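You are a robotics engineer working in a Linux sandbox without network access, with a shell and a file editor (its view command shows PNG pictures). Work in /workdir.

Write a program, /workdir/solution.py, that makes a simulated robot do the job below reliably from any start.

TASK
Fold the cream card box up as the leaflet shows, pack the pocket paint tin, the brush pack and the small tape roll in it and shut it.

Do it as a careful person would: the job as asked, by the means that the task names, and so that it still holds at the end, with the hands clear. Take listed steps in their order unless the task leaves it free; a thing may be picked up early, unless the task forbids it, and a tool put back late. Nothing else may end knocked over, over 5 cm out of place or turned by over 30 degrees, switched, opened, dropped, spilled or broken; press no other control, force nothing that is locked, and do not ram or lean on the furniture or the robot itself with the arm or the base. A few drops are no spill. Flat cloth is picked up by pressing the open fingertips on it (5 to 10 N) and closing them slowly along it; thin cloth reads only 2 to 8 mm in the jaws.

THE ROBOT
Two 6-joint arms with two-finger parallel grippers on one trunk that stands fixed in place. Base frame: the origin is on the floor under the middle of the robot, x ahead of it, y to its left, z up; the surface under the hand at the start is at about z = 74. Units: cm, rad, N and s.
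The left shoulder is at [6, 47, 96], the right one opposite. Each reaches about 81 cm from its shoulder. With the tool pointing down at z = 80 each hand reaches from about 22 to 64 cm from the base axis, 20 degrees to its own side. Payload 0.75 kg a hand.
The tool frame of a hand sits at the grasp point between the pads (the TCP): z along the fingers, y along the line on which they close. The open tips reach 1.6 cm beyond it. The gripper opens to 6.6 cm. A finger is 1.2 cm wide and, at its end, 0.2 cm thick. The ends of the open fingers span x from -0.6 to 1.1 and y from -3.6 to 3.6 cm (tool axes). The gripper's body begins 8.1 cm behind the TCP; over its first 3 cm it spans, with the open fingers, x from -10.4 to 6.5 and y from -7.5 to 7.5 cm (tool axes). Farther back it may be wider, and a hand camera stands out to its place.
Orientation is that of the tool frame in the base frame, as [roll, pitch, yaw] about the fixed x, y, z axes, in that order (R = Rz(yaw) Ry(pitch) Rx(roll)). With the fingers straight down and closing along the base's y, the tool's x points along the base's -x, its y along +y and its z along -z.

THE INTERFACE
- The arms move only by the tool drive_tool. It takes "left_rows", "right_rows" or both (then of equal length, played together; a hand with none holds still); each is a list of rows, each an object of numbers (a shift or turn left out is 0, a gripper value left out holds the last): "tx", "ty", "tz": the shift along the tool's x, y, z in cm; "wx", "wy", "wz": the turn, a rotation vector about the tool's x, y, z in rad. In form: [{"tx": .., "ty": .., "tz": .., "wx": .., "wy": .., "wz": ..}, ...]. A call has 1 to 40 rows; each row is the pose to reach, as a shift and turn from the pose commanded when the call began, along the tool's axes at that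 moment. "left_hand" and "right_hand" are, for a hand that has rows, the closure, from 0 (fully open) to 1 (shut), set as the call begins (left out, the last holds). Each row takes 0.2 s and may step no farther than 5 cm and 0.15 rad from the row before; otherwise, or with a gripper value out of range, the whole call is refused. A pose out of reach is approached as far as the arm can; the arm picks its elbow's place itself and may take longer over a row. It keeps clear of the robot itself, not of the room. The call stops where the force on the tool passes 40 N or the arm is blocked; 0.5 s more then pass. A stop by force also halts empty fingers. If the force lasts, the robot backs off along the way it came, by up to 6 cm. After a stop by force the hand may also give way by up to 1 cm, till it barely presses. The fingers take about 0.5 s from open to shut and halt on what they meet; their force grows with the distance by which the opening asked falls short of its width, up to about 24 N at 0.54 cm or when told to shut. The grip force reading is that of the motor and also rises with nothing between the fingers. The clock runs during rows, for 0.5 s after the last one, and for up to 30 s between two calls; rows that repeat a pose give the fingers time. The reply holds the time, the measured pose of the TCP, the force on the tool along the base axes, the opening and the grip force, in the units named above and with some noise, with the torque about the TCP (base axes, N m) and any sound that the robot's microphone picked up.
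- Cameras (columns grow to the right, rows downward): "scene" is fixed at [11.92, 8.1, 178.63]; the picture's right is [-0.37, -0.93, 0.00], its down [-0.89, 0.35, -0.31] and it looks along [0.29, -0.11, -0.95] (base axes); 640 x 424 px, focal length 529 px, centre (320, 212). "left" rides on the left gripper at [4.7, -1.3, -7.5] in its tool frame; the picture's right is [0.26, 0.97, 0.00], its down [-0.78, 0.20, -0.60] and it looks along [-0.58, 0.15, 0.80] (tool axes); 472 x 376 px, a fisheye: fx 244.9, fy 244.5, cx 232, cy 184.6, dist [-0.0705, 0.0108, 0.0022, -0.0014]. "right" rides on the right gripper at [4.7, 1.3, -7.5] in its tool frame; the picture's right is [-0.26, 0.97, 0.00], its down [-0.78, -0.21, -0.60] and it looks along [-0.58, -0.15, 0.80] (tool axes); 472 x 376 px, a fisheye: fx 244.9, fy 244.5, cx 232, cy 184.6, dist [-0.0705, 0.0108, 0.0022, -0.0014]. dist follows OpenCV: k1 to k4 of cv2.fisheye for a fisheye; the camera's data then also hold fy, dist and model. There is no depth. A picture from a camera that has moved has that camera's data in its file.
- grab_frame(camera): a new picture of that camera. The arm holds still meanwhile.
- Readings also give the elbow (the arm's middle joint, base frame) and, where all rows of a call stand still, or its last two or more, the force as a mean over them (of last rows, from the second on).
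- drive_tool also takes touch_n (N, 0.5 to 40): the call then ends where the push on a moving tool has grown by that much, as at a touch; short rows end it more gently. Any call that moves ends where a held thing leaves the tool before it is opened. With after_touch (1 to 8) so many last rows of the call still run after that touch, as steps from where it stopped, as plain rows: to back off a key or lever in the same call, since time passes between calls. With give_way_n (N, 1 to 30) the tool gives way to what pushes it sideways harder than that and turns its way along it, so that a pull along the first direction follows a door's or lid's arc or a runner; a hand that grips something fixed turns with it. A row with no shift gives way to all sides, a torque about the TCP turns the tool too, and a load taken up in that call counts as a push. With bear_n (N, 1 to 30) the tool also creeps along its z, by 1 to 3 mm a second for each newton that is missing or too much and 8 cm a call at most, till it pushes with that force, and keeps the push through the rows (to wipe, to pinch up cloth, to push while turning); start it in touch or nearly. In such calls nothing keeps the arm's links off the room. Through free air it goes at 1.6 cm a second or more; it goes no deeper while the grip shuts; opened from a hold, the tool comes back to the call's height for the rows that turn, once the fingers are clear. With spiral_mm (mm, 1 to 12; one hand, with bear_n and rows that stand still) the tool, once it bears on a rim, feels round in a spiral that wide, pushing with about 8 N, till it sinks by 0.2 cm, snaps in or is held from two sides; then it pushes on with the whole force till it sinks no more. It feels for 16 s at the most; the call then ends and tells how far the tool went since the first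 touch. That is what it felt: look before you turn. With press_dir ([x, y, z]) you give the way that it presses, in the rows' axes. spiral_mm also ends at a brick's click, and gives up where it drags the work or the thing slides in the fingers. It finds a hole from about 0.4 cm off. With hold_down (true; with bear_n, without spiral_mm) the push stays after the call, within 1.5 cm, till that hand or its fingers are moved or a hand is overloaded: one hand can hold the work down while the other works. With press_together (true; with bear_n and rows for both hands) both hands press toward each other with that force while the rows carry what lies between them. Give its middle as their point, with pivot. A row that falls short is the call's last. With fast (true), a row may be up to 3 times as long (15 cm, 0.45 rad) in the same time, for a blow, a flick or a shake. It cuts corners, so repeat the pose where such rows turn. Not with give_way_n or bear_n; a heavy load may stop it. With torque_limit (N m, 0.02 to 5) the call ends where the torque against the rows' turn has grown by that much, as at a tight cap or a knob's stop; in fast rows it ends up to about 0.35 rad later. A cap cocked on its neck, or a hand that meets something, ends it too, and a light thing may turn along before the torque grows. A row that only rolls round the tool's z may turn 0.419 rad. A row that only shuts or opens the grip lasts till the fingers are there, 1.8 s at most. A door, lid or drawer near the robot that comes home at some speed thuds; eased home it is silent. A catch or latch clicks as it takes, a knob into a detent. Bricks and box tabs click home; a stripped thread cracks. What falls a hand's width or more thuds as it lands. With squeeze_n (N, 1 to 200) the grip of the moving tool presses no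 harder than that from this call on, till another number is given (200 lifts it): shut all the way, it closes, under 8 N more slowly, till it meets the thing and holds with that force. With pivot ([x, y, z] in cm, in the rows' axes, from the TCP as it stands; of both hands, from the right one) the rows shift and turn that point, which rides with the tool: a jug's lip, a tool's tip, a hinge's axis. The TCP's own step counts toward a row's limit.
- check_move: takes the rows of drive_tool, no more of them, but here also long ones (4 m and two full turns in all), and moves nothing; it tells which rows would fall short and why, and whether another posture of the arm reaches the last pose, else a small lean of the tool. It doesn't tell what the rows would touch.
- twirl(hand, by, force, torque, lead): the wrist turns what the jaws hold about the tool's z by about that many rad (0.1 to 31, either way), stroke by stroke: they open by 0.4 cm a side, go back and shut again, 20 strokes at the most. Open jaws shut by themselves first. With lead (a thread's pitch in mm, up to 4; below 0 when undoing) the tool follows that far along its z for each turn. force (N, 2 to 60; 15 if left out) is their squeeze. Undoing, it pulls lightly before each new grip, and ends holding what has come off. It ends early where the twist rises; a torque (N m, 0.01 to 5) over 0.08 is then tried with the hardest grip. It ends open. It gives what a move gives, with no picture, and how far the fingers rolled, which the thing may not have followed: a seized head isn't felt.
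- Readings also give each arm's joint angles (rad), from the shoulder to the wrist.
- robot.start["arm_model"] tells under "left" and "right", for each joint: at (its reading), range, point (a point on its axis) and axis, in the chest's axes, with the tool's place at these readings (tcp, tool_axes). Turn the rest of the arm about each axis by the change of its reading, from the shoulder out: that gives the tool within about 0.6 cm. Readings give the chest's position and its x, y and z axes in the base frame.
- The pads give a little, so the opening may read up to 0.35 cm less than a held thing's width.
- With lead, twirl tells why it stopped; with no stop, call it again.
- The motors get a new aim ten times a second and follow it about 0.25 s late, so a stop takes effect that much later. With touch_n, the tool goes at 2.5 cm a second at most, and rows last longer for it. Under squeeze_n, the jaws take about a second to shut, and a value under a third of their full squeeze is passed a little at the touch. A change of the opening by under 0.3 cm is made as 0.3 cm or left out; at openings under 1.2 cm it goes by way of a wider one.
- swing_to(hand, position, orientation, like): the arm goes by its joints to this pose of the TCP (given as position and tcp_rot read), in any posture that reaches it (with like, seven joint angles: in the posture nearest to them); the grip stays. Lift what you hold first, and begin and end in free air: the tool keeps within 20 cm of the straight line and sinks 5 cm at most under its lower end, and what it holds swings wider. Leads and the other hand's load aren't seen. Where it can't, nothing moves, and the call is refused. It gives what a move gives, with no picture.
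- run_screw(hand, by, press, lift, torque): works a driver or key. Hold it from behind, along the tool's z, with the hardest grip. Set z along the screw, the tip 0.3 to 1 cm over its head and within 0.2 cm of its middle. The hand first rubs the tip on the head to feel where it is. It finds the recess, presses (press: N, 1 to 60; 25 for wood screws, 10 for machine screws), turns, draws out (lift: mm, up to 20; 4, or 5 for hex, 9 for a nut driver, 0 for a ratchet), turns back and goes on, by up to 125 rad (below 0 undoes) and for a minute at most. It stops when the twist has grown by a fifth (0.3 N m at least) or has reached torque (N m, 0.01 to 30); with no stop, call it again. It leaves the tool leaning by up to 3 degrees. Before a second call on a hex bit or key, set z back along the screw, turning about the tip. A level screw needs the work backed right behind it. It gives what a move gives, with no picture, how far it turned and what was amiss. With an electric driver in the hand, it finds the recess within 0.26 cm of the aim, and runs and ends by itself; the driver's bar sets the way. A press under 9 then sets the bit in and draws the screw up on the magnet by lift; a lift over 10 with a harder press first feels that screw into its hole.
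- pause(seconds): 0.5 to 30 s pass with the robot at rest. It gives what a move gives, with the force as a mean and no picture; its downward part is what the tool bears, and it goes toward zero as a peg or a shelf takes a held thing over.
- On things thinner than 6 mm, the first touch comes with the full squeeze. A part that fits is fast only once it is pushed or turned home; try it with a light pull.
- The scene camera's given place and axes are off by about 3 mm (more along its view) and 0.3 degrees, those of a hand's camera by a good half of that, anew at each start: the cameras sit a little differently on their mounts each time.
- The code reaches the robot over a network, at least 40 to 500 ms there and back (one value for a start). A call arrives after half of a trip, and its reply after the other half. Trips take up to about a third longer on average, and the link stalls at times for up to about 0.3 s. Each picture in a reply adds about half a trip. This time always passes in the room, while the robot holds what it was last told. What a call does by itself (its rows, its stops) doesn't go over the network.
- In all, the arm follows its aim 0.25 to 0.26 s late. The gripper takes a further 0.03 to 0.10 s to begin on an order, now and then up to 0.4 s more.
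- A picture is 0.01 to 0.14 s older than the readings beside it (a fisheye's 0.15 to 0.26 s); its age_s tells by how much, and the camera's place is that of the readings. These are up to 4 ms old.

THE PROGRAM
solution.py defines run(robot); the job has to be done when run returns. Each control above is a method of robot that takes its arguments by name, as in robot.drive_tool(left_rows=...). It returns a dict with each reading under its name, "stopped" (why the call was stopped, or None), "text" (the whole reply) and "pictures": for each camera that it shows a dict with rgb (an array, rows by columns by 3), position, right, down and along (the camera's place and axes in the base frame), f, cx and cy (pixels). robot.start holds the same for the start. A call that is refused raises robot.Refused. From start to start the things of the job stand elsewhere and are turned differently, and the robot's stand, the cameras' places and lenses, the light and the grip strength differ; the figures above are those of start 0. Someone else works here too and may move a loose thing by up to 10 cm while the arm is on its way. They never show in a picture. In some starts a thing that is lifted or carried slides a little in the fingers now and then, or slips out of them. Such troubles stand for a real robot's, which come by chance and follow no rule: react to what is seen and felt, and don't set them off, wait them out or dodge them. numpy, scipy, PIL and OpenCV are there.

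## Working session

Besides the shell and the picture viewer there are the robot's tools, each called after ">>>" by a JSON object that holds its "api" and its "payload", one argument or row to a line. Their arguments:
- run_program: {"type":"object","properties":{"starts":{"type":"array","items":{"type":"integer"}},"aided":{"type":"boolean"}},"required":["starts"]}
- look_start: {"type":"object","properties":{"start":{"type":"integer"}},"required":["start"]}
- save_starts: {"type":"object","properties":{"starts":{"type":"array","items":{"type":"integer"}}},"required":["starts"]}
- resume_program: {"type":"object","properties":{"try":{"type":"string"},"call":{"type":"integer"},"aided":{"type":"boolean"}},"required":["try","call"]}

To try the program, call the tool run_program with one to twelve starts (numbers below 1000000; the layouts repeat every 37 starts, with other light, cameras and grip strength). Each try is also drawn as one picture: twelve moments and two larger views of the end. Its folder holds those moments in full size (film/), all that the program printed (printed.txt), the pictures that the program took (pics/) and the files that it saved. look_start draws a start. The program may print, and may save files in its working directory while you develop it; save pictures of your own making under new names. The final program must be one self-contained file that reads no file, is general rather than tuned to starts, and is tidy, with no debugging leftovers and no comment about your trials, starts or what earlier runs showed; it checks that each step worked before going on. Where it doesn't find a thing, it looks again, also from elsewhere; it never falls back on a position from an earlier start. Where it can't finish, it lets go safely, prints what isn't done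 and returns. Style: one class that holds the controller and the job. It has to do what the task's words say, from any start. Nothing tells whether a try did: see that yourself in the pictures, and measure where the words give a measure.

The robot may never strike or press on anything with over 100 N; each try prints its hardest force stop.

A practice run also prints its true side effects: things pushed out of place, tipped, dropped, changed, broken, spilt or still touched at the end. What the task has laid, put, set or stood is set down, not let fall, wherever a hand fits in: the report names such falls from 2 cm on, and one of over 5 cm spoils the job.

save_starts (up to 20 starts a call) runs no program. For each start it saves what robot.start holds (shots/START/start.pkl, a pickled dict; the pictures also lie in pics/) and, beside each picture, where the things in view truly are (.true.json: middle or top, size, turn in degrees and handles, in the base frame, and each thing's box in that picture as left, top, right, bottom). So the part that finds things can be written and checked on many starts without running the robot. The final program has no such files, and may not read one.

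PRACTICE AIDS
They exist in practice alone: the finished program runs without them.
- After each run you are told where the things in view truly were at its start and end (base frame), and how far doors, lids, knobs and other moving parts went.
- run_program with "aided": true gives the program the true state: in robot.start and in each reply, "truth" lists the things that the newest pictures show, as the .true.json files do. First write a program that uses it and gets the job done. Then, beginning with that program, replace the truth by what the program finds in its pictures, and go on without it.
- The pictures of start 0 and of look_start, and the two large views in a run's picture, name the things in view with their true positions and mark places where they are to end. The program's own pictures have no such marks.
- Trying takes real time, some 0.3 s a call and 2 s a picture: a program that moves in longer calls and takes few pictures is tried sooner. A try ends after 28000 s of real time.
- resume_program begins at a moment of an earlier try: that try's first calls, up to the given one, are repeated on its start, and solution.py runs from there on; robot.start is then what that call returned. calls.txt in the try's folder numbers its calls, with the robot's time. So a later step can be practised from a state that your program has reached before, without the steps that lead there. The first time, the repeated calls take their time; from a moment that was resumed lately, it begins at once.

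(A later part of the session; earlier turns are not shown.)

```bash
cd /workdir/dev; ./ls_ 049 | cut -c1-230
```

```text
/workdir/runs/049_start1
 [begin] {gauge left [0. 0. 0. 0. 0. 0.]} {gauge right [0. 0. 0. 0. 0. 0.]} [get_bearings] -> B=36.8,12.5,0/7/0 [fold_walls] ->
112 move -> B=39.5,12.6,0.1/-2/0
141 move -> B=38.6,3.6,0.1/-1/0
159 far -> F=82 fb=-1 ff=-1 B=38.6,3.2,0.1/1/0
216 far -> F=83 B=38.6,2.8,0.1/2/0
258 far -> B=38.7,2.5,0.1/2/0
300 far -> B=38.7,2,0.1/2/0 {FAILED folding the far panel}
/workdir/runs/049_start10
 [begin] {gauge left [0. 0. 0. 0. 0. 0.]} {gauge right [0. 0. 0. 0. 0. 0.]} [get_bearings] -> B=44.5,18.7,0/-6/0 [fold_walls] ->
127 move -> B=40.8,8.9,0.1/-5/0
145 move -> B=40.3,8.2,0.1/-5/0
164 far -> ff=-35 F=92 fb=-34 B=40.1,7.8,0.1/-3/0
211 move -> B=46.2,7.7,0.1/-5/0
229 near -> nf=-35 N=93 nb=-35 B=45.7,7.5,0.1/-5/0 [fold_ears]
274 move -> N=92 B=39,7.6,0.1/-2/0
292 move -> B=37.5,7.9,0.1/-1/0
310 near front ear -> nf=80 N=80
331 near back ear -> N=76 nb=94 B=37.4,7.7,0.1/-2/0
352 far front ear
352 move -> nb=93 B=37.6,14.2,0.1/-2/0
370 move -> B=37.5,15.9,0.1/-2/0 {BACK OFF the box has been brought into reach} ->
399 far front ear -> ff=87 F=79 fb=-26 B=37.5,15.3,0.1/-3/0
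420 far back ear -> F=75 fb=94 B=37.3,14.8,0.1/-3/0
441 move -> B=40,7.9,0.1/-4/0 [fold_front]
459 front wall -> in=46 rim=1 N=79 fr=51 F=80 B=39.9,7.9,0.1/-3/0
501 front wall -> nf=88 N=92 fr=50 B=39.9,8,0.1/-3/0
522 front wall -> rim=2 fr=45 ff=88 F=92 B=39.4,8,0.1/-1/0
543 front wall {BACK OFF the double wall is not in the fingers} {gauge right [-0.12 0.03 -0.12 0.93 -0.55 -0.29]} {gauge left [ 0.06 0.02 -0.16 -0.5 -0.69 -0.29]} -> in=82 rim=8 fr=52 ff=89
585 front wall {BACK OFF the double wall is not in the fingers} {gauge right [-0.1 -0.03 -0.18 0.73 -0.11 -0.39]} {gauge left [-0.03 0.1 -0.2 -0.62 -0.5 -0.07]} -> rim=11 ff=88 B=39.3,8.2,0.1/-1/0
627 front wall {BACK OFF stopped in row 4 (right hand): the force on the tool passed i} {gauge right [-0.19 -0.05 -0.37 0.83 -0.16 -0.28]} {gauge left [-0.06 -0.05 -0.17 -0.56 -0.59 -0.24]} -> in=79 rim=42 N=91 F=91 B=39.5,8.5,0.1
666 front wall {gauge left [ 0.03 0.05 -0.3 -0.46 -0.53 -0.07]} {gauge right [-0.15 -0.05 -0.21 1.07 -0.31 -0.45]} -> in=86 rim=93 fr=89 ff=90 B=39.8,8.7,0.1/-2/0 [pack_all]
726 move -> nf=90 B=40.2,0,0/-3/0
748 packing the brush pack -> fb=93
773 packing the paint tin {BACK OFF the paint tin is not in the fingers} ->
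792 packing the paint tin ->
818 packing the tape roll -> [fold_lid]
838 move -> fb=90 B=41.3,-14,0/-18/0
856 move -> B=42,-14.3,0/-13/0
885 move -> B=42.8,-14.2,0/-7/0
914 move -> B=44.5,-16,0/-9/0
932 move -> B=44.9,-16.2,0/-9/0
950 near wing -> in=87 nw=81 B=44.6,-15.9,0/-9/0
1007 near wing -> nw=102 B=44,-16.3,0/-9/0
1038 move -> rim=92 B=40,-16.8,0/-4/0
1056 move -> B=38.2,-16.6,0/-1/0
1074 far wing -> fw=76 B=38.8,-17,0/1/0
1130 far wing -> fw=80 B=38.9,-17.4,0/1/0
1172 far wing -> B=39,-17.7,0/1/0
1214 far wing -> fw=81 B=39.1,-18.1,0/1/0 {FAILED folding the far wing panel}
/workdir/runs/049_start12
 [begin] {gauge left [0. 0. 0. 0. 0. 0.]} {gauge right [0. 0. 0. 0. 0. 0.]} [get_bearings] -> B=38.9,-4.8,0/17/0 [fold_walls] ->
99 move -> B=43.7,-4.1,0.1/0/0
128 move -> B=39.3,-0.3,0.1/2/0
146 move -> B=38.1,0.4,0.1/2/0
165 far -> fb=-28 F=92 ff=-32 B=38,0.2,0.1/4/0
221 move -> B=40,0.1,0/4/0
239 near -> nb=-35 N=92 nf=-35 B=39.5,0.3,0.1/3/0 [fold_ears]
284 move -> B=36.5,0.4,0.1/5/0
302 near front ear -> nb=-34 N=81 nf=84 B=36.3,0.7,0.1/5/0
323 near back ear -> nb=95 N=76 B=36,0.4,0/5/0
344 far front ear -> F=81 ff=85 B=36,0.7,0.1/5/0
365 far back ear -> fb=92 F=75 B=35.8,0.3,0.1/5/0
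386 move -> B=37.4,0.2,0/4/0 [fold_front]
404 front wall -> N=80 F=80 fr=51 rim=6 in=44 B=37.6,0.2,0.1/6/0
445 front wall -> N=92 fr=50 nf=89
466 front wall -> F=92 ff=89 B=37.4,0.2,0/7/0
487 front wall {BACK OFF the double wall is not in the fingers} -> fr=51 rim=17 in=79 B=37.1,0.7,0.1/7/0
521 front wall
/workdir/runs/049_start16
 [begin] {gauge left [0. 0. 0. 0. 0. 0.]} {gauge right [0. 0. 0. 0. 0. 0.]} [get_bearings] -> B=35.1,8.8,0/13/0 [fold_walls] ->
91 move -> B=39.1,8.8,0.1/-1/0
120 move -> B=38.3,7.2,0.1/-1/0
138 far -> F=83 ff=-1 fb=-1 B=38.2,7,0.1/1/0
194 far -> B=38.2,6.7,0.1/1/0
236 far -> F=84 B=38.2,5.9,0.1/2/0
278 far -> B=38.3,5.7,0.1/2/0 {FAILED folding the far panel}
/workdir/runs/049_start18
 [begin] {gauge left [0. 0. 0. 0. 0. 0.]} {gauge right [0. 0. 0. 0. 0. 0.]} [get_bearings] -> B=41.6,3.2,0/8/0 [fold_walls] ->
84 move -> B=44,3.4,0.1/0/0
113 move -> B=39.3,2.9,0.1/1/0
131 move -> B=38.2,3.1,0.1/2/0
149 far -> F=82 fb=-1 ff=-1 B=38.3,2.7,0.1/4/0
205 far -> B=38.5,2.4,0.1/5/0
247 far -> F=96 fb=-38 ff=-43 B=38.7,1.9,0.1/5/0
289 move -> F=95 B=41.3,2.6,0.1/4/0
307 near -> N=92 nb=-34 nf=-34 B=40.7,2.9,0.1/4/0 [fold_ears]
353 move -> B=36.8,2.8,0.1/5/0
371 near front ear -> N=81 nf=84 B=36.5,3.1,0.1/5/0
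392 near back ear -> N=75 nb=94 ff=-42 B=36.4,2.8,0.1/5/0
413 far front ear -> F=88 ff=82 B=36.6,2.9,0.1/6/0
434 far back ear -> nf=82 F=78 fb=96 B=36.6,2.8,0.1/6/0
455 move -> B=37.9,2.7,0.1/6/0 [fold_front]
473 front wall -> N=80 nf=84 fr=48 F=80 rim=10 in=42 B=37.6,3,0.1/7/0
514 front wall -> N=92 nf=88
535 front wall -> F=92 ff=88 B=37.5,3.1,0.1/8/0
556 front wall {BACK OFF stopped in row 6 (left hand): the force on the tool passed it} {gauge left [ 0.08 0.11 -0.2 -0.8 -1.21 0.18]} {gauge right [-0.24 -0.01 -0.26 0.1 0.36 -0.49]} -> nb=93 fr=52 F=88 rim=25 fb=95 in=78 fw=1 ff
610 move {gauge left [ 0.16 0.13 -0.53 0.07 -0.55 -0.17]} -> fr=51 B=32.5,-6.7,0.1/-6/0
643 move -> B=37.1,1.4,0.1/-8/0
661 front wall {BACK OFF the double wall is not in the fingers} -> fr=52 F=92 rim=44 in=77 ff=88 B=37.4,1.6,0.1/-8/0
695 front wall {BACK OFF stopped in row 5 (right hand): the force on the tool passed i} {gauge right [-0.14 0.26 0.03 0.88 -0.74 0.16]} {gauge left [ 0.14 0.05 -0.38 -0.63 -0.71 0.13]} -> N=91 F=91 rim=51 in=70 B=37.9,1.8,0.1/-8/0
732 front wall {gauge left [-0.27 0.39 -0.66 0.74 0.11 -0.16]} -> nf=90 fr=90 F=88 rim=75 in=104 ff=90 B=38,1.6,0/-8/0 [pack_all]
785 move -> B=37.9,-6.4,0.1/-8/0
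807 packing the brush pack -> B=37.9,-6.4,0/-8/0
832 packing the paint tin -> F=89 rim=76 in=103 B=38,-6.6,0/-8/0
867 packing the tape roll -> [fold_lid]
887 move -> B=38.5,-14.9,0/-16/0
905 move -> B=39.1,-15,0/-11/0
934 move -> B=39.6,-15,0/-6/0
963 move -> B=39.9,-16.9,0/-8/0
981 near wing -> nw=95 B=39.5,-16.6,0/-8/0
1027 move -> B=37.3,-17,0/-5/0
1045 move -> B=36.4,-17.1,0/-3/0
1063 far wing -> fw=80 B=37.1,-17.6,0/-1/0
1119 far wing -> fw=101 B=37.2,-17.9,0/-1/0
1152 flap -> flap=67 B=37.1,-17.9,0/-1/0
1197 move -> B=38.2,-8.3,0/-2/0
1215 move -> B=38.2,-7.2,0/-1/0 [shut_lid]
1234 shutting the lid -> nb=90 bk=88 fr=89 nw=94 F=90 lid=95 rim=90 fb=89 in=89 flap=85 B=38.2,-8.5,0/-3/0
/workdir/runs/049_start3
 [begin] {gauge left [0. 0. 0. 0. 0. 0.]} {gauge right [0. 0. 0. 0. 0. 0.]} [get_bearings] -> B=38.8,17.7,0/36/0 [fold_walls] ->
122 move -> B=47.2,20.4,0.1/2/0
151 move -> B=41,7.5,0.1/7/0
169 move -> B=43.4,7.3,0.1/-1/0
198 move -> B=39.2,3.9,0.1/1/0
216 move -> B=38.1,3,0.1/1/0
235 far -> F=83 fb=-1 ff=-1 B=38.1,2.6,0.1/3/0
291 far -> B=38.2,2.4,0.1/3/0
333 far -> B=38.2,2,0.1/4/0
375 far -> B=38.4,1.8,0.1/4/0 {FAILED folding the far panel}
/workdir/runs/049_start5
 [begin] {gauge left [0. 0. 0. 0. 0. 0.]} {gauge right [0. 0. 0. 0. 0. 0.]} [get_bearings] -> B=45.4,14.1,0/25/0 [fold_walls] ->
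112 move -> B=52.1,15.1,0.1/0/0
141 move -> B=41.7,7.8,0.1/6/0
159 move -> B=38.8,6.4,0.1/7/0
178 move -> B=41.4,6.5,0.1/-2/0
207 move -> B=38.6,6.3,0.1/-2/0
225 far -> F=83 fb=-1 ff=-1 B=38.8,6,0.1/0/0
281 far -> F=95 fb=-38 ff=-42 B=38.9,5.4,0.1/0/0
323 move -> B=41.8,6,0.1/0/0
341 near -> N=93 nb=-37 nf=-37 B=41.4,6.2,0.1/-1/0 [fold_ears]
389 move -> B=37.1,6.4,0.1/1/0
407 move -> B=36.3,6.3,0.1/1/0
425 near front ear -> N=78 nf=84 B=36,6.6,0.1/2/0
446 near back ear -> N=82 nb=96 B=35.8,6.3,0.1/1/0
467 far front ear
467 move -> B=34.7,10.8,0.1/2/0
485 move -> B=33.8,12.1,0.1/2/0 {BACK OFF the box has been brought into reach} ->
514 far front ear {gauge right [ 0.06 -0.11 0.2 0.29 -0.29 0. ]} -> F=81 fb=-34 ff=86 B=33.8,11.8,0.1/1/0
538 far back ear -> F=78 fb=96 B=33.7,11.6,0.1/1/0
559 move -> nb=95 fb=95 ff=85 B=37.2,7.1,0.1/0/0
577 move -> B=37.7,6.3,0.1/0/0 [fold_front]
596 front wall -> N=81 fr=52 rim=17 in=28 F=81 ff=86 B=37.6,6.3,0.1/1/0
637 front wall -> N=92 nf=89 B=37.4,6.7,0.1/0/0
658 front wall -> nf=88 fr=47 rim=16 F=92 ff=88 B=37.2,6.9,0.1/2/0
679 front wall {gauge left [-0.06 0.03 -0.24 -0.53 -0.64 -0.07]} {gauge right [-0.12 -0.1 0.03 0.76 -0.87 0.23]} -> nf=90 fr=89 rim=94 in=86 ff=90 B=37.4,7.1,0.1/2/0 [pack_all]
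750 move -> B=38.3,-2.4,0.1/2/0
772 packing the brush pack -> B=38.3,-2.4,0/2/0
797 packing the paint tin ->
823 packing the tape roll -> [fold_lid]
843 move -> fr=90 F=91 fb=94 B=39.3,-14.6,0/-1/0
861 move -> B=40,-15.5,0/-2/0
880 move -> rim=93 B=40.4,-15.9,0/-2/0
898 near wing -> nw=96 fr=89 B=39.9,-15.6,0/-2/0
961 move -> B=37.2,-16.4,0/0/0
979 move -> B=36.5,-16.5,0/1/0
997 far wing -> fb=93 fw=74 B=36.8,-16.8,0/2/0
1053 far wing -> fw=77 B=36.9,-17.2,0/2/0
1095 far wing -> B=36.9,-17.4,0/3/0
1137 far wing -> fw=82 B=37,-17.6,0/3/0 {FAILED folding the far wing panel}
/workdir/runs/049_start7
 [begin] {gauge left [0. 0. 0. 0. 0. 0.]} {gauge right [0. 0. 0. 0. 0. 0.]} [get_bearings] -> B=40.8,24.9,0/-16/0 [fold_walls] ->
131 move -> B=36.6,25.5,0.1/-1/0
160 move -> B=38.1,10.7,0.1/-2/0
178 far -> F=83 fb=-1 ff=-1 B=37.9,10.8,0.1/3/0
245 far -> B=38,10.5,0.1/3/0
287 far -> F=96 fb=-45 ff=-45 B=38,10,0.1/4/0
329 move -> B=39.9,9.8,0.1/3/0
347 near -> N=92 nb=-30 nf=-30 F=92 B=39.5,10,0.1/3/0 [fold_ears]
397 move -> B=36.7,10.2,0/4/0
415 near front ear {gauge right [ 0.54 -0.52 0.03 0.14 -0.21 0.51]} -> N=80 nf=78 B=36.5,10.3,0.1/4/0
439 near back ear -> N=75 nb=98 nf=77 B=36.2,9.9,0.1/4/0
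460 far front ear
460 move -> B=34.4,11.2,0.1/4/0 {BACK OFF the box has been brought into reach} ->
488 far front ear -> F=83 ff=84 B=34.2,10.8,0.1/5/0
509 far back ear -> F=79 fb=93 B=34.1,10.3,0.1/4/0
530 move -> B=37.6,9.8,0.1/3/0 [fold_front]
548 front wall -> N=79 in=30 nf=79 fr=52 rim=13 F=80 B=37.3,9.9,0.1/4/0
589 front wall {BACK OFF the arm falls short} {gauge right [ 0.11 0.18 -0.1 1.44 -0.48 0.12]} -> B=37,9.8,0.1/4/0
613 front wall {BACK OFF the arm falls short} {gauge right [-0.07 0.06 -0.7 0.11 -0.14 -0.29]} -> B=37.1,9.9,0.1/4/0
637 front wall -> F=92 ff=89 B=36.6,9.7,0.1/6/0
658 front wall {gauge left [-0.04 -0.06 0.03 -0.91 -0.6 0.37]} {gauge right [-0.01 -0.04 -0.33 0.87 -0.54 -0.34]} -> N=89 nb=97 bk=-2 in=109 nf=90 fr=88 lid=-2 rim=46 F=89 fb=92 ff=90 B=32.5,-77.2,-68.4/-174/173
715 move {BACK OFF the arm falls short} {gauge left [-0.38 0.1 -0.36 -1.1 0.01 0.31]} ->
749 move {BACK OFF the arm falls short} {gauge left [-0.33 0.07 -0.67 -1.91 -0.29 0.43]} ->
783 move {BACK OFF the arm falls short} {gauge left [-0.1 -0.24 -1.79 0.66 0.34 0.09]} ->
818 move {BACK OFF the arm falls short} {gauge left [-0.18 -0.05 -0.04 -1.09 -0.12 0.13]} ->
852 move {BACK OFF the arm falls short} {gauge left [ 0.15 0.06 -0.7 -1.35 -0.12 -0.37]} ->
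886 move {BACK OFF the arm falls short} {gauge left [-0.24 0.11 -0.76 -0.84 -0.12 0.46]} ->
919 move {BACK OFF the arm falls short} {gauge left [-0.12 0.1 -0.47 -0.61 -0.19 0.05]} ->
952 move {BACK OFF the arm falls short} {gauge left [-0.17 0.01 -0.69 -1.04 0.03 0.43]} -> {FAILED moving the box into reach}
```

```bash
cd /workdir/dev; W=170 ./lq 049_start1 159 216 | head -50; sed -n '/^#19[0-9]\|^#20[0-9]/p' ../runs/049_start1/log.txt | cut -c1-100;  echo; W=170 ./lq 049_start18 247 289
```

```text
/workdir/runs/049_start1
    STATE B=38.6,3.6,0.1/-1/0
    == folding the far panel
    team left 16 17 ((-3), 3) lean [-0.19 -0.36  0.91]
    far 3 5.5 [30]
#177  l 9.3,3.9,2.7 e-0.5,0.5,0.1 F25,-4,-4 g6.6 | F=21 B=38.1,3.7,0/1/0
#178 wait | F=25
#179  l 8.8,3.9,3.6 e-0.5,0.5,0 F20,-3,-3 g6.6 | F=33
#180 wait | F=34
#181  l 6.9,3,3.8 e-1.5,-0.3,-0.8 F10,-7,-5 g6.6 | F=15
#187  l 13,5.5,1.2 e0.1,-0.1,0.1 F-10,6,4 g3.3 | F=14
#188  l 9.7,5.7,4 e0.8,0.1,0.7 F16,-6,-1 g3.4 | F=57
#189  l 4.6,5.8,3.4 e0.6,0.2,0.4 F11,-5,-0 g3.3 | F=134
#190 wait | fb=-1 ff=-1
    bent 134
#191  l 4.5,5.8,3.3 e0.6,0.2,0.4 F8,-4,3 g3.3 | F=136 fb=-3 ff=-3
#192 wait | F=137 fb=-4 ff=-4
    bent 136
#193  l 4.4,5.8,3.3 e0.6,0.3,0.5 F10,-5,1 g3.4 | fb=-5 ff=-5
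#194 wait | fb=-6 ff=-6
    bent 138
#196 wait | F=138
    bent 138
#197  l 4.4,5.9,3.2 e0.6,0.3,0.5 F11,-5,4 g3.4 | fb=-7 ff=-7
#198 wait | fb=-8 ff=-8
    bent 139
    bent 139
    bent 139
    bent 139
#207  l 8.9,5.5,3.8 e-0.1,-0.1,-0.1 F-10,6,2 g3.3 | F=82 fb=-1 ff=-1
    STATE F=82 fb=-1 ff=-1 B=38.6,3.2,0.1/1/0
    == folding the far panel
    team left 13 18 ((-5), 3) lean [-0.19 -0.36  0.91]
    far 3 5.5 [20]
#190 wait | fb=-1.0 ff=-1.0
#191  l 4.5,5.8,3.3 e0.6,0.2,0.4 F8,-4,3 g3.3 | F=136.0 fb=-3.0 ff=-3.0
#192 wait | F=137.0 fb=-4.0 ff=-4.0
#193  l 4.4,5.8,3.3 e0.6,0.3,0.5 F10,-5,1 g3.4 | fb=-5.0 ff=-5.0
#194 wait | fb=-6.0 ff=-6.0
#195  l 4.4,5.9,3.3 e0.6,0.3,0.5 F8,-3,3 g3.4 | 
#196 wait | F=138.0
#197  l 4.4,5.9,3.2 e0.6,0.3,0.5 F11,-5,4 g3.4 | fb=-7.0 ff=-7.0
#198 wait | fb=-8.0 ff=-8.0
#199  l 4.4,5.9,3.2 e0.6,0.3,0.6 F6,-2,3 g3.4 | 
#200 wait | 
#201  l 4.4,5.9,3.2 e0.6,0.3,0.6 F6,-2,3 g3.4 | 
#202 wait | 
#203  l 4.4,5.9,3.2 e0.6,0.3,0.6 F5,-1,4 g3.4 | 
#204 wait | 
#205  l 4.4,5.9,3.2 e0.6,0.3,0.6 F6,-1,3 g3.4 | 
#206 wait | 
#207  l 8.9,5.5,3.8 e-0.1,-0.1,-0.1 F-10,6,2 g3.3 | F=82.0 fb=-1.0 ff=-1.0
#208  l -7.4,33.1,17.2 e0.2,-0.0,0.2 F8,-3,-1 g3.3 | 
#209  l -7.3,33.1,17.2 e0.3,-0.1,0.2 F7,-3,-0 g6.6 | 

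/workdir/runs/049_start18
    STATE F=82 fb=-1 ff=-1 B=38.5,2.4,0.1/5/0
    == folding the far panel
    team left 8 18 ((-5), 3) lean [-0.22 -0.34  0.91]
    far 3 5.5 [20]
#261  l 8.9,5.7,3.2 e0,0.2,-0.1 F14,-8,-4 g3.2 | F=120 fb=1 B=38.6,2.3,0/4/0
#262  l 4.6,5.7,3.2 e0.6,0.3,0.2 F12,-8,-2 g3.3 | F=135 fb=-1
    bent 136
#264  l 4.5,5.8,3.1 e0.6,0.3,0.3 F13,-8,4 g3.3 | F=137 fb=-4 ff=-4
#265 wait | F=138 fb=-7 ff=-7
    bent 140
#266  l 4.3,5.8,2.9 e0.6,0.3,0.3 F1,3,14 g3.3 | F=142 fb=-13 ff=-13
#267 wait | F=145 fb=-23 ff=-24
    bent 146
#268  l 4.1,5.8,2.7 e0.6,0.3,0.5 F6,-2,16 g3.3 | F=146 fb=-27 ff=-27
#269 wait | F=148 fb=-32 ff=-32
    bent 149
#270  l 4,5.8,2.5 e0.6,0.3,0.5 F3,1,17 g3.3 | F=149 fb=-35 ff=-35
#271 wait | F=158 fb=-68 ff=-68
    bent 159
#272  l 3.8,5.8,2 e0.6,0.3,0.6 F5,1,22 g3.2 | F=159 ff=-73
#273 wait | F=160 ff=-74
    bent 160
#275 wait | ff=-75
    bent 160
    bent 160
#280  l 8.3,5.6,4.2 e0.1,0.1,-0 F-10,8,2 g3.3 | F=96 fb=-38 ff=-43
    STATE F=96 fb=-38 ff=-43 B=38.7,1.9,0.1/5/0
    == moving the box into reach
    presser 0
```

```bash
cd /workdir/dev; W=170 ./lq 049_start5 997 1053; W=170 ./lq 049_start18 1119 1152
```

```text
/workdir/runs/049_start5
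    STATE N=92 nb=95 nf=90 nw=96 fr=89 rim=93 in=86 F=91 fb=94 ff=90 B=36.5,-16.5,0/1/0
    == folding the far wing panel
    team left 0 30 ((-3), 20) lean [-0.2  -0.35  0.91]
    far wing 22.3 24.5 [10]
#1006  r -3,19.8,0.4 e-0,-0.2,-0.1 F-5,3,23 g0 | fb=93
#1014  l 8.4,23.1,2.2 e-0.2,0.7,0 F19,-0,-4 g6.6 | fw=17 B=36.7,-16.4,0.1/2/0
#1015 wait | fw=19
#1016  l 7.9,23.1,3.1 e-0.2,0.7,0.1 F22,-7,-1 g6.6 | fw=31
#1017 wait | fw=33
#1018  l 6,21.8,3.2 e-1.5,-0.6,-0.5 F10,-11,-4 g6.6 | fw=14
#1025  l 8.7,24.5,3 e0.6,-0,0.4 F15,-11,-3 g3.4 | fw=56
#1026  l 5,24.6,2.9 e0.8,0.1,0.5 F10,-7,2 g3.3 | fw=123
#1027 wait | fw=126
    bent 128
#1029 wait | fw=125
    bent 128
    bent 128
    bent 128
    bent 128
    bent 128
    bent 128
    bent 127
#1043 wait | fw=124
#1044  l 8.1,24.6,3.2 e-0,0.1,-0 F-9,8,2 g3.3 | fw=74 B=36.7,-16.5,0.1/2/0
    STATE N=92 nb=95 nf=90 nw=96 fr=89 rim=93 in=86 F=91 fb=93 fw=74 ff=90 B=36.8,-16.8,0/2/0
    == folding the far wing panel
    team left 0 31 ((-3), 20) lean [-0.21 -0.35  0.91]
    far wing 22.3 24.5 [10]
/workdir/runs/049_start18
    STATE N=91 nb=93 nf=90 fr=90 nw=95 F=89 rim=76 fb=95 in=103 fw=80 ff=90 B=37.1,-17.6,0/-1/0
    == folding the far wing panel
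    team left 7 28 ((-3), 20) lean [-0.2  -0.36  0.91]
    far wing 22.3 24.5 [20]
#1132  l 11.7,24.7,1 e0,0.2,-0 F-1,1,2 g3.3 | fw=81
#1133  l 8.2,24.8,2.7 e0.1,0.3,0.1 F14,-7,-3 g3.2 | fw=129
#1134  l 4.7,24.9,2.4 e0.4,0.4,-0 F14,-8,-2 g3.3 | fw=138
#1135 wait | fw=139
    bent 139
#1136  l 4.5,24.9,2.3 e0.5,0.4,0.1 F11,-7,-1 g3.3 | fw=143
    bent 143
#1138  l 4.2,24.8,1.8 e0.3,0.3,-0.1 F4,-0,6 g3.3 | fw=155
#1139 wait | fw=157 B=37.2,-17.6,0.1/-1/0
    bent 156
#1140  l 3.9,24.8,1.4 e0.3,0.3,0 F6,-1,5 g3.3 | fw=166
#1141 wait | fw=169
    bent 170
#1142 wait | fw=171
#1143  l 7.8,24.8,3.4 e-0,0.3,0 F-9,8,2 g3.3 | fw=102
#1144  l -7.5,32.8,17.1 e0.2,-0,0.1 F6,-8,-2 g3.3 | fw=101
    STATE N=91 nb=93 nf=90 fr=90 nw=95 F=89 rim=76 fb=95 in=103 fw=101 ff=90 B=37.2,-17.9,0/-1/0
    == folding the flap panel
    team left 0 37 (0, 19) lean [-0.02 -0.56  0.83]
    flap 0 -4 [10]
```

```bash
cd /workdir/dev; W=190 ./lq 049_start10 543 566 | cut -c1-190; echo; W=190 ./lq 049_start12 487 560; echo;  W=190 ./lq 049_start5 679 750
```

```text
/workdir/runs/049_start10
    STATE in=46 rim=2 nf=88 N=92 fr=45 nb=93 ff=88 F=92 fb=94 B=39.4,8,0.1/-1/0
    == folding the front wall
    team right 6 13 (0, 5.5) lean [0. 0. 1.]
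    best left 2
    ridge -1.5 6 [-0.17 -0.65 -0.74] [ 0.14 -0.   -0.99]
#553 wait | rim=1
#556  r -1.3,-7.2,5.7 e0.2,-0.2,0.2 F-7,-13,3 g4.4 | in=76 rim=9 nf=90 fr=90 ff=90
#557  r -1.3,-6.7,4.7 e0.2,-0.1,0.1 F-3,-5,6 g3.8 | in=93 rim=11
#558  r -1.4,-6.9,3.8 e0.1,-0.2,-0.1 F2,2,7 g3.5 | in=110
#559  r -1.6,-7,3.2 e-0.1,-0.1,-0.2 F-5,-10,4 g3.1 | in=123 fr=85
#560  r -1.6,-7.1,3 e-0.1,0,-0 F-6,-10,5 g2.7 | in=132 rim=8 fr=88
#561  r -1.6,-7.2,2.8 e-0.1,0.1,0 F-1,-1,1 g2.1 | in=141 fr=90 stopped in row 5 (right hand): the held thing left the tool; the commanded pose is now the measured one
#562  l -0.1,5.7,0.4 e0,0.1,0.1 F-2,3,28 g0 | in=140
#564  r -1.6,-7.4,2.7 e-0.1,0.3,0.2 F-6,-11,5 g1.8 | in=138 rim=17 fr=91
#565  r -1.5,-7.3,2.5 e0,0.4,1.2 F-2,0,16 g1.8 | in=137 rim=19
#566  r -1.4,-7.3,2.5 e0.1,0.4,1.2 F-11,-16,11 g1.8 | rim=20 B=39.6,7.9,0/-1/0

/workdir/runs/049_start12
    STATE nb=95 N=92 fb=92 F=92 fr=50 nf=89 rim=6 in=44 ff=89 B=37.4,0.2,0/7/0
    == folding the front wall
    team right 2 17 (0, 5.5) lean [0.11 0.18 0.98]
    best left 12
    ridge -1.5 7 [-0.17 -0.65 -0.74] [ 0.  0. -1.]
#500  r -1.4,-7.3,5.7 e0.1,-0.3,0.2 F-8,-9,4 g4.4 | fr=90 nf=90 rim=14 in=71 ff=90
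#501  r -1.3,-6.8,4.5 e0.2,-0.2,-0.2 F-8,-9,5 g3.8 | rim=16 in=92
#502  r -1.4,-6.9,3.7 e0.1,-0.1,-0.1 F3,3,7 g3.5 | in=106
#503  r -1.5,-7.1,3.3 e-0,-0.2,-0.1 F-7,-7,3 g3.1 | fr=86 rim=15 in=117
#504  r -1.7,-7.2,2.8 e-0.2,-0,-0.2 F-8,-8,3 g2.7 | fr=88 rim=12 in=131
#505  r -1.7,-7.3,2.6 e-0.2,0.1,-0.1 F-7,-6,4 g2.3 | fr=90 in=137
#506  r -1.7,-7.4,2.5 e-0.2,0.2,0 F-7,-5,6 g1.7 | fr=91 rim=22 in=136
#507  r -1.6,-7.5,2.3 e-0.1,0.3,1 F-9,-6,16 g1.6 | rim=27 in=134
#508  r -1.6,-7.6,2.1 e-0.1,0.2,0.8 F-10,-8,16 g1.4 | rim=37 in=130
#509  r -1.4,-7.5,1.7 e0.1,0.2,0.4 F-11,-10,8 g1.6 | fr=90 rim=38 in=129
    pinch 1.6
    BACK OFF the double wall is not in the fingers
#510  r -1.4,-7.7,1.6 e0.1,0.1,-0 F7,8,-5 g2.9 | rim=30 in=130
#511  r -1.4,-7.9,8.4 e0.1,-0.1,-0.2 F-1,-1,-6 g2.8 | fr=52 nf=89 rim=17 in=79 ff=89
#512  l -0.3,5.7,0.9 e-0.2,0.1,0.2 F-3,3,-4 g1.2 | fr=51 B=37.1,0.7,0.1/7/0
    STATE nb=95 N=92 fb=92 F=92 fr=51 nf=89 rim=17 in=79 ff=89 B=37.1,0.7,0.1/7/0
    == folding the front wall
    team right 2 17 (0, 5.5) lean [0.1  0.18 0.98]
    best left 12
    ridge -1.5 7 [-0.17 -0.65 -0.74] [ 0.  0. -1.]
#534  r -1.4,-7.2,5.2 e0.1,-0.2,0.3 F-9,-10,8 g4.4 | fr=76 rim=19 in=87
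#535  r -1.4,-6.9,4.4 e0.1,-0.3,-0.3 F-6,-7,4 g3.7 | fr=84 nf=90 rim=20 in=94 ff=90
#536  r -1.5,-7.1,3.7 e0,-0.3,-0.2 F2,2,5 g3.5 | fr=83 nf=89 rim=22 in=105 ff=89
#537  r -1.6,-7.1,3.2 e-0.1,-0.2,-0.1 F-7,-8,5 g3.1 | fr=84 nf=90 rim=23 in=112 ff=90
#538  r -1.7,-7.2,2.9 e-0.2,-0.1,-0.1 F-8,-7,4 g2.8 | fr=87 rim=24 in=118 B=37.1,0.7,0/7/0
#539  r -1.7,-7.4,2.7 e-0.2,0,-0 F-7,-6,4 g2 | fr=89 rim=26 in=128
#540  r -1.7,-7.6,2.6 e-0.2,0.1,0.1 F-8,-8,7 g1.4 | fr=91 rim=34 in=131 B=37.2,0.7,0/7/0
#541  r -1.5,-7.6,2.3 e-0,0.2,1 F-5,-3,16 g1.4 | rim=38 in=129
#542  r -1.5,-7.6,2.1 e0,0.1,0.8 F-5,-5,15 g1.2 | rim=44 in=127
#543  r -1.4,-7.6,1.8 e0.1,0.1,0.5 F-3,-3,9 g1.3 | rim=45 in=126
    pinch 1.34
#545  l 7.1,-7.4,8.1 e0.1,0.1,-0.2 F-10,13,2 g0 | rim=46
#546  l 7,-7.4,6.2 e-0,0.1,-0 F3,-2,4 g0 | in=125
#547  l 6.9,-7.3,5.3 e-0.1,0.2,0 F-0,3,17 g0 | fr=90 rim=48 in=124 B=37.1,0.7,0.1/7/0
#548 wait | rim=51 in=123
#549  l 6.2,-6.8,3.2 e-0.8,0.7,-2.1 F1,-4,15 g0 | F=88 rim=60 in=119 B=37.3,0.8,0.1/6/0
#551  r -1.6,-7.8,1.3 e-0.1,-0.1,0 F1,3,-4 g1.4 | rim=56 in=120 B=37.3,0.7,0.2/6/1
#552  l 5.7,-6.7,2.6 e-1.3,0.8,-2.5 F5,-9,20 g0 | bk=1 rim=54 B=37.3,0.7,0.3/7/1
#554  r -1.5,-7.6,1.5 e-0,0.1,0.2 F6,9,-4 g3 | bk=0 F=87 fr=89 rim=42 in=109 B=38,-0.1,0/6/0
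#556  r -1.6,-8,8 e-0.1,-0.2,-0.3 F-1,-2,-6 g3 | bk=1 fr=88 in=107 ff=89 B=37.7,-0.7,4.9/6/12
#557 SURVEY l -3,33.8,17.3 e0.1,0.1,0.3 F8,-5,-1 g0 | rim=41 in=105 B=38,-0.7,4.8/7/10
#559  r -10.3,-21.6,17.4 e-0.1,2.3,0.4 F-11,-7,0 g3.1 | bk=-2 F=88 fr=90 rim=38 in=125 ff=90 B=34.9,-17.3,12.8/-59/39 stopped in row 25 (right hand): the arm was blocked; the commanded pose 

/workdir/runs/049_start5
    STATE N=92 nb=95 nf=88 fr=47 rim=16 in=28 F=92 fb=95 ff=88 B=37.2,6.9,0.1/2/0
    == folding the front wall
    team right 0 19 (0, 5.5) lean [0.16 0.13 0.98]
    best left 18
    ridge 0 7 [-0.33 -0.58 -0.74] [ 0.  0. -1.]
#692  r 0.2,-7.2,5.6 e0.2,-0.1,0.1 F-9,-14,3 g4.3 | nf=90 fr=90 rim=35 in=48 ff=90
#693  r 0.2,-6.7,4.5 e0.2,-0.1,-0.1 F-6,-9,6 g3.7 | rim=48 in=55
#694  r 0.2,-6.7,3.8 e0.2,0,-0.1 F3,3,8 g3.5 | rim=56 in=61
#695  r 0.1,-6.8,3.4 e0.1,0.1,-0 F3,4,2 g3.1 | rim=64 in=64 stopped in row 5 (right hand): the held thing left the tool; the commanded pose is now the measured one
#697  r 0.1,-6.8,3.4 e0.1,0.1,0 F-2,-2,-0 g3.1 | rim=63 in=63
#698  r 0.2,-7,3.3 e0.2,0.2,0.3 F-8,-13,5 g2.7 | fr=89 rim=68 in=70 B=37.2,7,0/2/0
#699  r 0.2,-7.2,3.2 e0.2,0.2,0.5 F3,3,2 g2.1 | fr=90 rim=69 in=79 stopped in row 5 (right hand): the held thing left the tool; the commanded pose is now the measured one
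#701  r 0.3,-7.2,3.1 e0.3,0.1,0.4 F-8,-11,4 g2.1 | fr=89 rim=71
#702  r 0.3,-7.5,3 e0.3,0.2,0.5 F3,6,2 g1.7 | fr=88 rim=70 in=90 stopped in row 2 (right hand): the held thing left the tool; the commanded pose is now the measured one
#703  l 0.2,5.5,0.4 e0.2,0,0 F2,-2,30 g0 | in=93 B=37.3,7,0/2/0
#704  r 0.3,-7.6,3 e0.3,0.1,0.5 F4,6,2 g1.5 | fr=89 stopped in row 1 (right hand): the held thing left the tool; the commanded pose is now the measured one
#705  l 0.2,5.5,0.5 e0.2,0,0.1 F0,2,25 g0 | fr=88 in=94
#706  r 0.3,-7.5,3 e0.3,0.1,0.5 F-8,-12,6 g1.5 | fr=89 rim=71
#707  r 0.3,-7.4,2.1 e0.3,0.3,0.8 F1,1,7 g1.5 | fr=90 rim=73 in=96
#708  r 0.3,-7.6,2 e0.3,0.2,0.7 F2,2,8 g1.3 | rim=72 in=99
#709  r 0.4,-7.7,2 e0.4,0,0.7 F-7,-12,7 g0.8 | rim=68 in=112
    pinch 0.84
#710  l 0.1,5.3,1.4 e0.1,-0.2,0 F-0,1,-6 g0 | rim=69 in=111 B=37.3,7.1,0.1/2/0
#711  l 7.3,-7.7,8.4 e0.3,-0.1,0.1 F-10,9,2 g0 | rim=68 in=112 B=37.3,7.2,0.1/2/0
#713  l 7.2,-7.8,5.9 e0.2,-0.2,0.6 F-6,8,19 g0 | bk=-1 rim=69 in=111
#715  l 7.3,-7.8,5.8 e0.3,-0.2,0.5 F2,0,27 g0 | rim=70 in=110 B=37.4,7.2,0.1/2/1
#716 wait | rim=72 in=108
#717  l 7.3,-7.8,5.8 e0.3,-0.2,0.5 F-6,6,31 g0 | bk=-0 rim=75 in=105 B=37.4,7.2,0.1/2/0
#718 wait | rim=78 in=102
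#719  r 0.4,-7.6,1.9 e0.4,0.2,0.6 F1,-1,6 g0.8 | rim=80 in=100 heard: click, click
#720  l 7.3,-7.8,5.7 e0.3,-0.1,0.4 F-3,3,32 g0 | rim=81
#721 wait | rim=82 in=99
#722  r 0.2,-7.5,1.7 e0.2,0.3,0.4 F-2,-4,2 g1.4 | rim=94 in=86
#723  l 7.2,-7.7,5.6 e0.2,-0.1,0.4 F2,0,32 g0 | rim=95
#726  l 7.5,-7.6,8.3 e0.5,0,-0 F1,-0,-5 g0 | fr=89 rim=94 B=37.4,7.1,0.1/2/0
    gauge left [-0.06  0.03 -0.24 -0.53 -0.64 -0.07]
    gauge right [-0.12 -0.1   0.03  0.76 -0.87  0.23]
    STATE N=92 nb=95 nf=90 fr=89 rim=94 in=86 F=92 fb=95 ff=90 B=37.4,7.1,0.1/2/0
    ##### pack_all 741
    spot brush pack right [ 39.9 -19.1 179.6] err [-0.3 -0.2] 1 tilt 0
    fit paint tin right [ 56.42 -13.96  -4.69  -0.62] 0.28 36
    spot tape roll right [ 30.6 -17.2   0. ] err [-0.2 -0.3]  tilt 0
    spot brush pack right [ 39.9 -19.    0.5] err [-0.3 -0.1] 1 tilt 0
    fit paint tin right [ 56.31 -13.93  -5.45  -0.75] 0.33 36
    == moving the box into reach
    presser 0
```

```bash
cd /workdir/dev; W=190 ./lq 049_start7 658 715; echo; W=190 ./lq 049_start18 556 610
```

```text
/workdir/runs/049_start7
    STATE N=79 nb=98 in=30 nf=79 fr=52 rim=13 F=92 fb=93 ff=89 B=36.6,9.7,0.1/6/0
    == folding the front wall
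    team right 6 12 (0, 5.5) lean [0. 0. 1.]
    best left 2
    ridge -1.5 6 [-0.17 -0.65 -0.74] [ 0.14  0.   -0.99]
#670  r -1.5,-15.2,7.8 e0,0,0.1 F-8,-8,1 g4.4 | rim=12
#671  r -1.4,-7.1,5.9 e0.1,-0.1,0.3 F-9,-14,4 g4.3 | N=80 in=54 nf=94 fr=91 rim=28 ff=90
#672  r -1.3,-6.6,5.1 e0.2,0,0.5 F-5,-9,10 g3.7 | in=70
#673  r -1.2,-6.6,4.5 e0.3,0.1,0.6 F1,0,10 g3.4 | N=81 in=84 nf=93 rim=26
#674  r -1.3,-6.8,3.9 e0.2,0.1,0.5 F-6,-9,8 g3.1 | N=83 in=100 nf=92 fr=90 rim=24
#675  r -1.3,-6.9,3.7 e0.2,0.2,0.7 F4,7,3 g2.8 | N=84 in=108 nf=90 fr=89 rim=25 stopped in row 5 (right hand): the held thing left the tool; the commanded pose is now the measured one
#676  l -0.1,5.7,0.4 e-0.1,0.2,0.1 F-3,3,29 g0 | in=110 nf=89 rim=24 B=36.6,9.8,0/6/0
#677  r -1.3,-6.9,3.2 e0.2,0.3,0.1 F-5,-7,4 g2.7 | N=85 in=115 nf=90
#678  r -1.3,-7.1,3 e0.2,0.3,0.3 F-2,1,2 g2.2 | N=87 in=124 fr=90 rim=26 stopped in row 5 (right hand): the held thing left the tool; the commanded pose is now the measured one
#679  l -0,5.6,0.4 e-0,0.1,0.1 F-1,1,27 g0 | rim=24
#680  r -1.3,-7.1,2.9 e0.2,0.3,0.2 F-8,-10,7 g2.1 | in=127 rim=23
#681  r -1.3,-7.3,2.8 e0.2,0.4,0.3 F-9,-12,6 g1.7 | in=126 rim=34
#682  r -1.2,-7.3,2.4 e0.3,0.4,1.1 F-6,-7,13 g1.7 | in=125 rim=38 B=36.7,9.8,0/6/0
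#683  r -1.1,-7.5,2.1 e0.4,0.3,0.8 F-8,-11,12 g1.3 | N=88 in=124 rim=46
#684  r -1,-7.4,1.9 e0.5,0.3,0.6 F-1,-2,9 g1.4 | in=122 rim=47
    pinch 1.44
#686  l 6.3,-7.1,8.6 e0.3,0.1,0.3 F-8,8,2 g0 | in=123 rim=48
#688  l 6.1,-7,5.3 e0.1,0.3,-0 F-2,3,14 g0 | bk=-1 in=122 rim=49 B=36.7,9.9,0.1/6/0
#689 wait | bk=-0 in=120 rim=52
#690  l 5.4,-5.9,2.2 e-0.6,1.4,-3.1 F2,-2,3 g0 | in=113 rim=61
#691 wait | in=114
#692  r -1.3,-7.4,1.4 e0.2,0.3,0.1 F-8,-13,2 g1.8 | in=116 rim=50 B=36.7,9.7,0.1/6/0
#694 wait | in=121 rim=51 B=36.7,10,0.1/6/0
#695  r -1.4,-7.5,1.4 e0.1,0.2,0.1 F10,14,0 g3 | nb=97 in=106 nf=89 fr=88 rim=46 B=36.7,9,0.1/5/0
#696  l 5.5,-6,4.9 e-0.5,1.2,-3.4 F3,-0,-20 g0 | N=89 bk=-2 in=119 fr=86 lid=-1 rim=18 F=89 ff=89 B=38.4,8.8,2.8/1/13
#697  r -0.8,-8.1,8.2 e0.7,-0.3,-0.1 F5,7,2 g3.1 | bk=-3 in=116 nf=90 fr=88 rim=33 ff=90 B=38.4,8.3,7.3/-1/3 stopped in row 4 (right hand): the held thing left the tool; the commanded pose i
#698  l 6.2,-7.1,8.4 e0.2,0.2,0.1 F1,-0,0 g0 | lid=-2 rim=36 B=38.4,8.5,7.6/0/1 stopped in row 2 (right hand): the held thing left the tool; the commanded pose is now the measured one
#699  r -0.6,-8,8.2 e0.1,0.1,0.1 F-7,-10,-2 g2.9 | in=114 rim=38 B=38.5,8.6,7.5/-1/2
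#700  l 6.3,-7.1,8.5 e0.3,0.2,0.2 F-1,4,2 g0 | rim=39 B=38.6,8.6,7.6/-1/2
#701  r -0.8,-7.8,8.6 e0.7,-0.1,0.3 F-3,-10,-2 g3 | in=115 B=38.6,8.6,7.6/-3/5
#702 SURVEY l 0.9,25.9,24.7 e0.1,0.1,0.3 F8,-5,1 g0 | bk=-2 in=113 rim=41 fb=92 B=36.9,9.1,6.9/4/16
    gauge left [-0.04 -0.06  0.03 -0.91 -0.6   0.37]
#707  r -5.1,-35.9,24.9 e0.2,0.1,0.1 F8,5,-0 g3 | in=109 rim=46 B=40.4,-29.3,20.4/-125/39
    gauge right [-0.01 -0.04 -0.33  0.87 -0.54 -0.34]
#711  r -9,-24,17.2 e0.2,0.2,0.2 F7,7,-1 g6.5 | B=32.5,-77.2,-68.3/-174/173 heard: thud, thud, thud
    STATE N=89 nb=97 bk=-2 in=109 nf=90 fr=88 lid=-2 rim=46 F=89 fb=92 ff=90 B=32.5,-77.2,-68.4/-174/173
    == moving the box into reach
    presser 0
    presser 7381

/workdir/runs/049_start18
    STATE N=92 nb=94 nf=88 fr=48 F=92 rim=10 fb=96 in=42 ff=88 B=37.5,3.1,0.1/8/0
    == folding the front wall
    team right 2 18 (0, 5.5) lean [0.1  0.18 0.98]
    best left 12
    ridge -1.5 7 [-0.17 -0.65 -0.74] [ 0.  0. -1.]
#569  r -1.3,-7.4,5.9 e0.2,-0.4,0.3 F-8,-11,3 g4.3 | nf=90 fr=90 rim=19 in=64 ff=90
#570  r -1.2,-6.9,4.7 e0.3,-0.3,0.1 F-7,-8,6 g3.7 | rim=25 in=83
#571  r -1.3,-6.9,4 e0.2,-0.2,0.1 F3,4,7 g3.5 | in=97
#572  r -1.5,-7,3.3 e0,-0.1,-0.1 F-4,-5,4 g3.2 | fr=84 rim=24 in=111
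#573  r -1.5,-7.1,3.2 e0,0,0.1 F5,2,2 g2.6 | fr=87 rim=22 in=120 stopped in row 4 (right hand): the held thing left the tool; the commanded pose is now the measured one
#574  l 0,5.5,0.4 e0,0,0 F7,-14,11 g0 | rim=21 B=37.4,3.2,0/8/0
#575  r -1.5,-7,3.2 e0,0.1,0.2 F-10,-9,1 g2.7 | fr=86 rim=20
#576  r -1.4,-7.1,3.2 e0.1,0.3,0.5 F-9,-9,4 g2.1 | fr=89 rim=19 in=128 B=37.4,3.3,0/8/0
#577  r -1.4,-7.2,3.2 e0.1,0.5,0.7 F6,6,4 g1.5 | fr=91 rim=23 in=135 B=37.4,3.4,0/8/0 stopped in row 3 (right hand): the held thing left the tool; the commanded pose is now the measured one
#579  r -1.4,-7.2,3.2 e0.1,0.5,0.6 F-10,-10,6 g1.4 | rim=26 in=134 B=37.4,3.3,0/8/0
#580  r -1.3,-7.2,3.1 e0.2,0.6,1.8 F-5,-3,19 g1.4 | rim=27 B=37.5,3.4,0/8/0
#581  r -1.2,-7.2,2.9 e0.3,0.5,1.6 F-1,0,17 g1.4 | rim=30 in=132
#582  r -1.1,-7.1,2.6 e0.4,0.6,1.3 F-9,-8,9 g1.6 | fr=90
    pinch 1.58
#587 wait | rim=31 in=131
#588  l 7.2,-6.9,5.3 e0.2,0.1,0 F3,-0,23 g0 | bk=-1 fr=91 rim=41 in=128 B=37.7,3.4,0.2/8/1
#589 wait | rim=51 in=124 B=37.7,3.4,0.1/8/1
#590  l 6.7,-6.3,3.5 e-0.3,0.7,-1.8 F-0,1,-0 g0 | rim=57 in=122 B=38.1,3.5,0.2/7/1 stopped in row 6 (left hand): the force on the tool passed its limit at 40 N (the readings are from after t
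    BACK OFF stopped in row 6 (left hand): the force on the tool passed its limit at 40 N (the readings are from after the stop); the commanded pose is now the measured one
#591  r -0.6,-7.2,2.9 e0.1,0.2,0.4 F5,5,-5 g2.1 | bk=1 fr=89 rim=42 in=116 B=38.2,3.1,0.6/7/2
#592  r -0.6,-7.3,9.9 e0.2,0.2,0.4 F1,-0,-7 g2.1 | bk=2 F=89 rim=41 in=119 fw=1 B=37.4,3.1,6.9/2/37
#593  l 7.1,-6.4,4.4 e0.4,-0.1,0.6 F7,-10,-5 g1.2 | F=88 rim=39 in=118 B=38.3,2.9,6.3/0/28
#594  l 7.8,-4.4,10.6 e0.6,0,0.5 F9,-10,-4 g1.2 | fr=88 rim=36 in=110 ff=89 B=39.5,2.5,5.3/5/11
    gauge left [ 0.08  0.11 -0.2  -0.8  -1.21  0.18]
#600  r -6.6,-28.9,25.1 e-0.2,0.2,0.4 F7,6,1 g2.3 | bk=-8 nf=89 fr=80 rim=24 in=100 B=40.7,-20.5,19.2/-96/68
#601  r -11.4,-27.6,20.6 e0.1,0.1,0.6 F1,1,3 g1.9 | nb=93 bk=0 fr=58 rim=25 in=82 ff=86 B=37.7,-17.8,15.7/-108/81 stopped in row 8 (right hand): the held thing left the tool; the commanded p
#603  r -11.4,-27.7,20.1 e0.1,0,0.1 F-4,-2,-0 g1.9 | fr=57 in=80 B=37.8,-17.7,15.3/-102/81
    gauge right [-0.24 -0.01 -0.26  0.1   0.36 -0.49]
#605  r -10.5,-23.5,17.3 e0.4,0.2,0.3 F-6,-6,-1 g1.9 | nf=88 fr=52 fb=95 in=78 B=35.7,-8.2,0.1/-48/0
    STATE N=92 nb=93 nf=88 fr=52 F=88 rim=25 fb=95 in=78 fw=1 ff=86 B=35.7,-8.2,0.1/-48/0
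    == moving the box into reach
    presser 0
    presser 22
```

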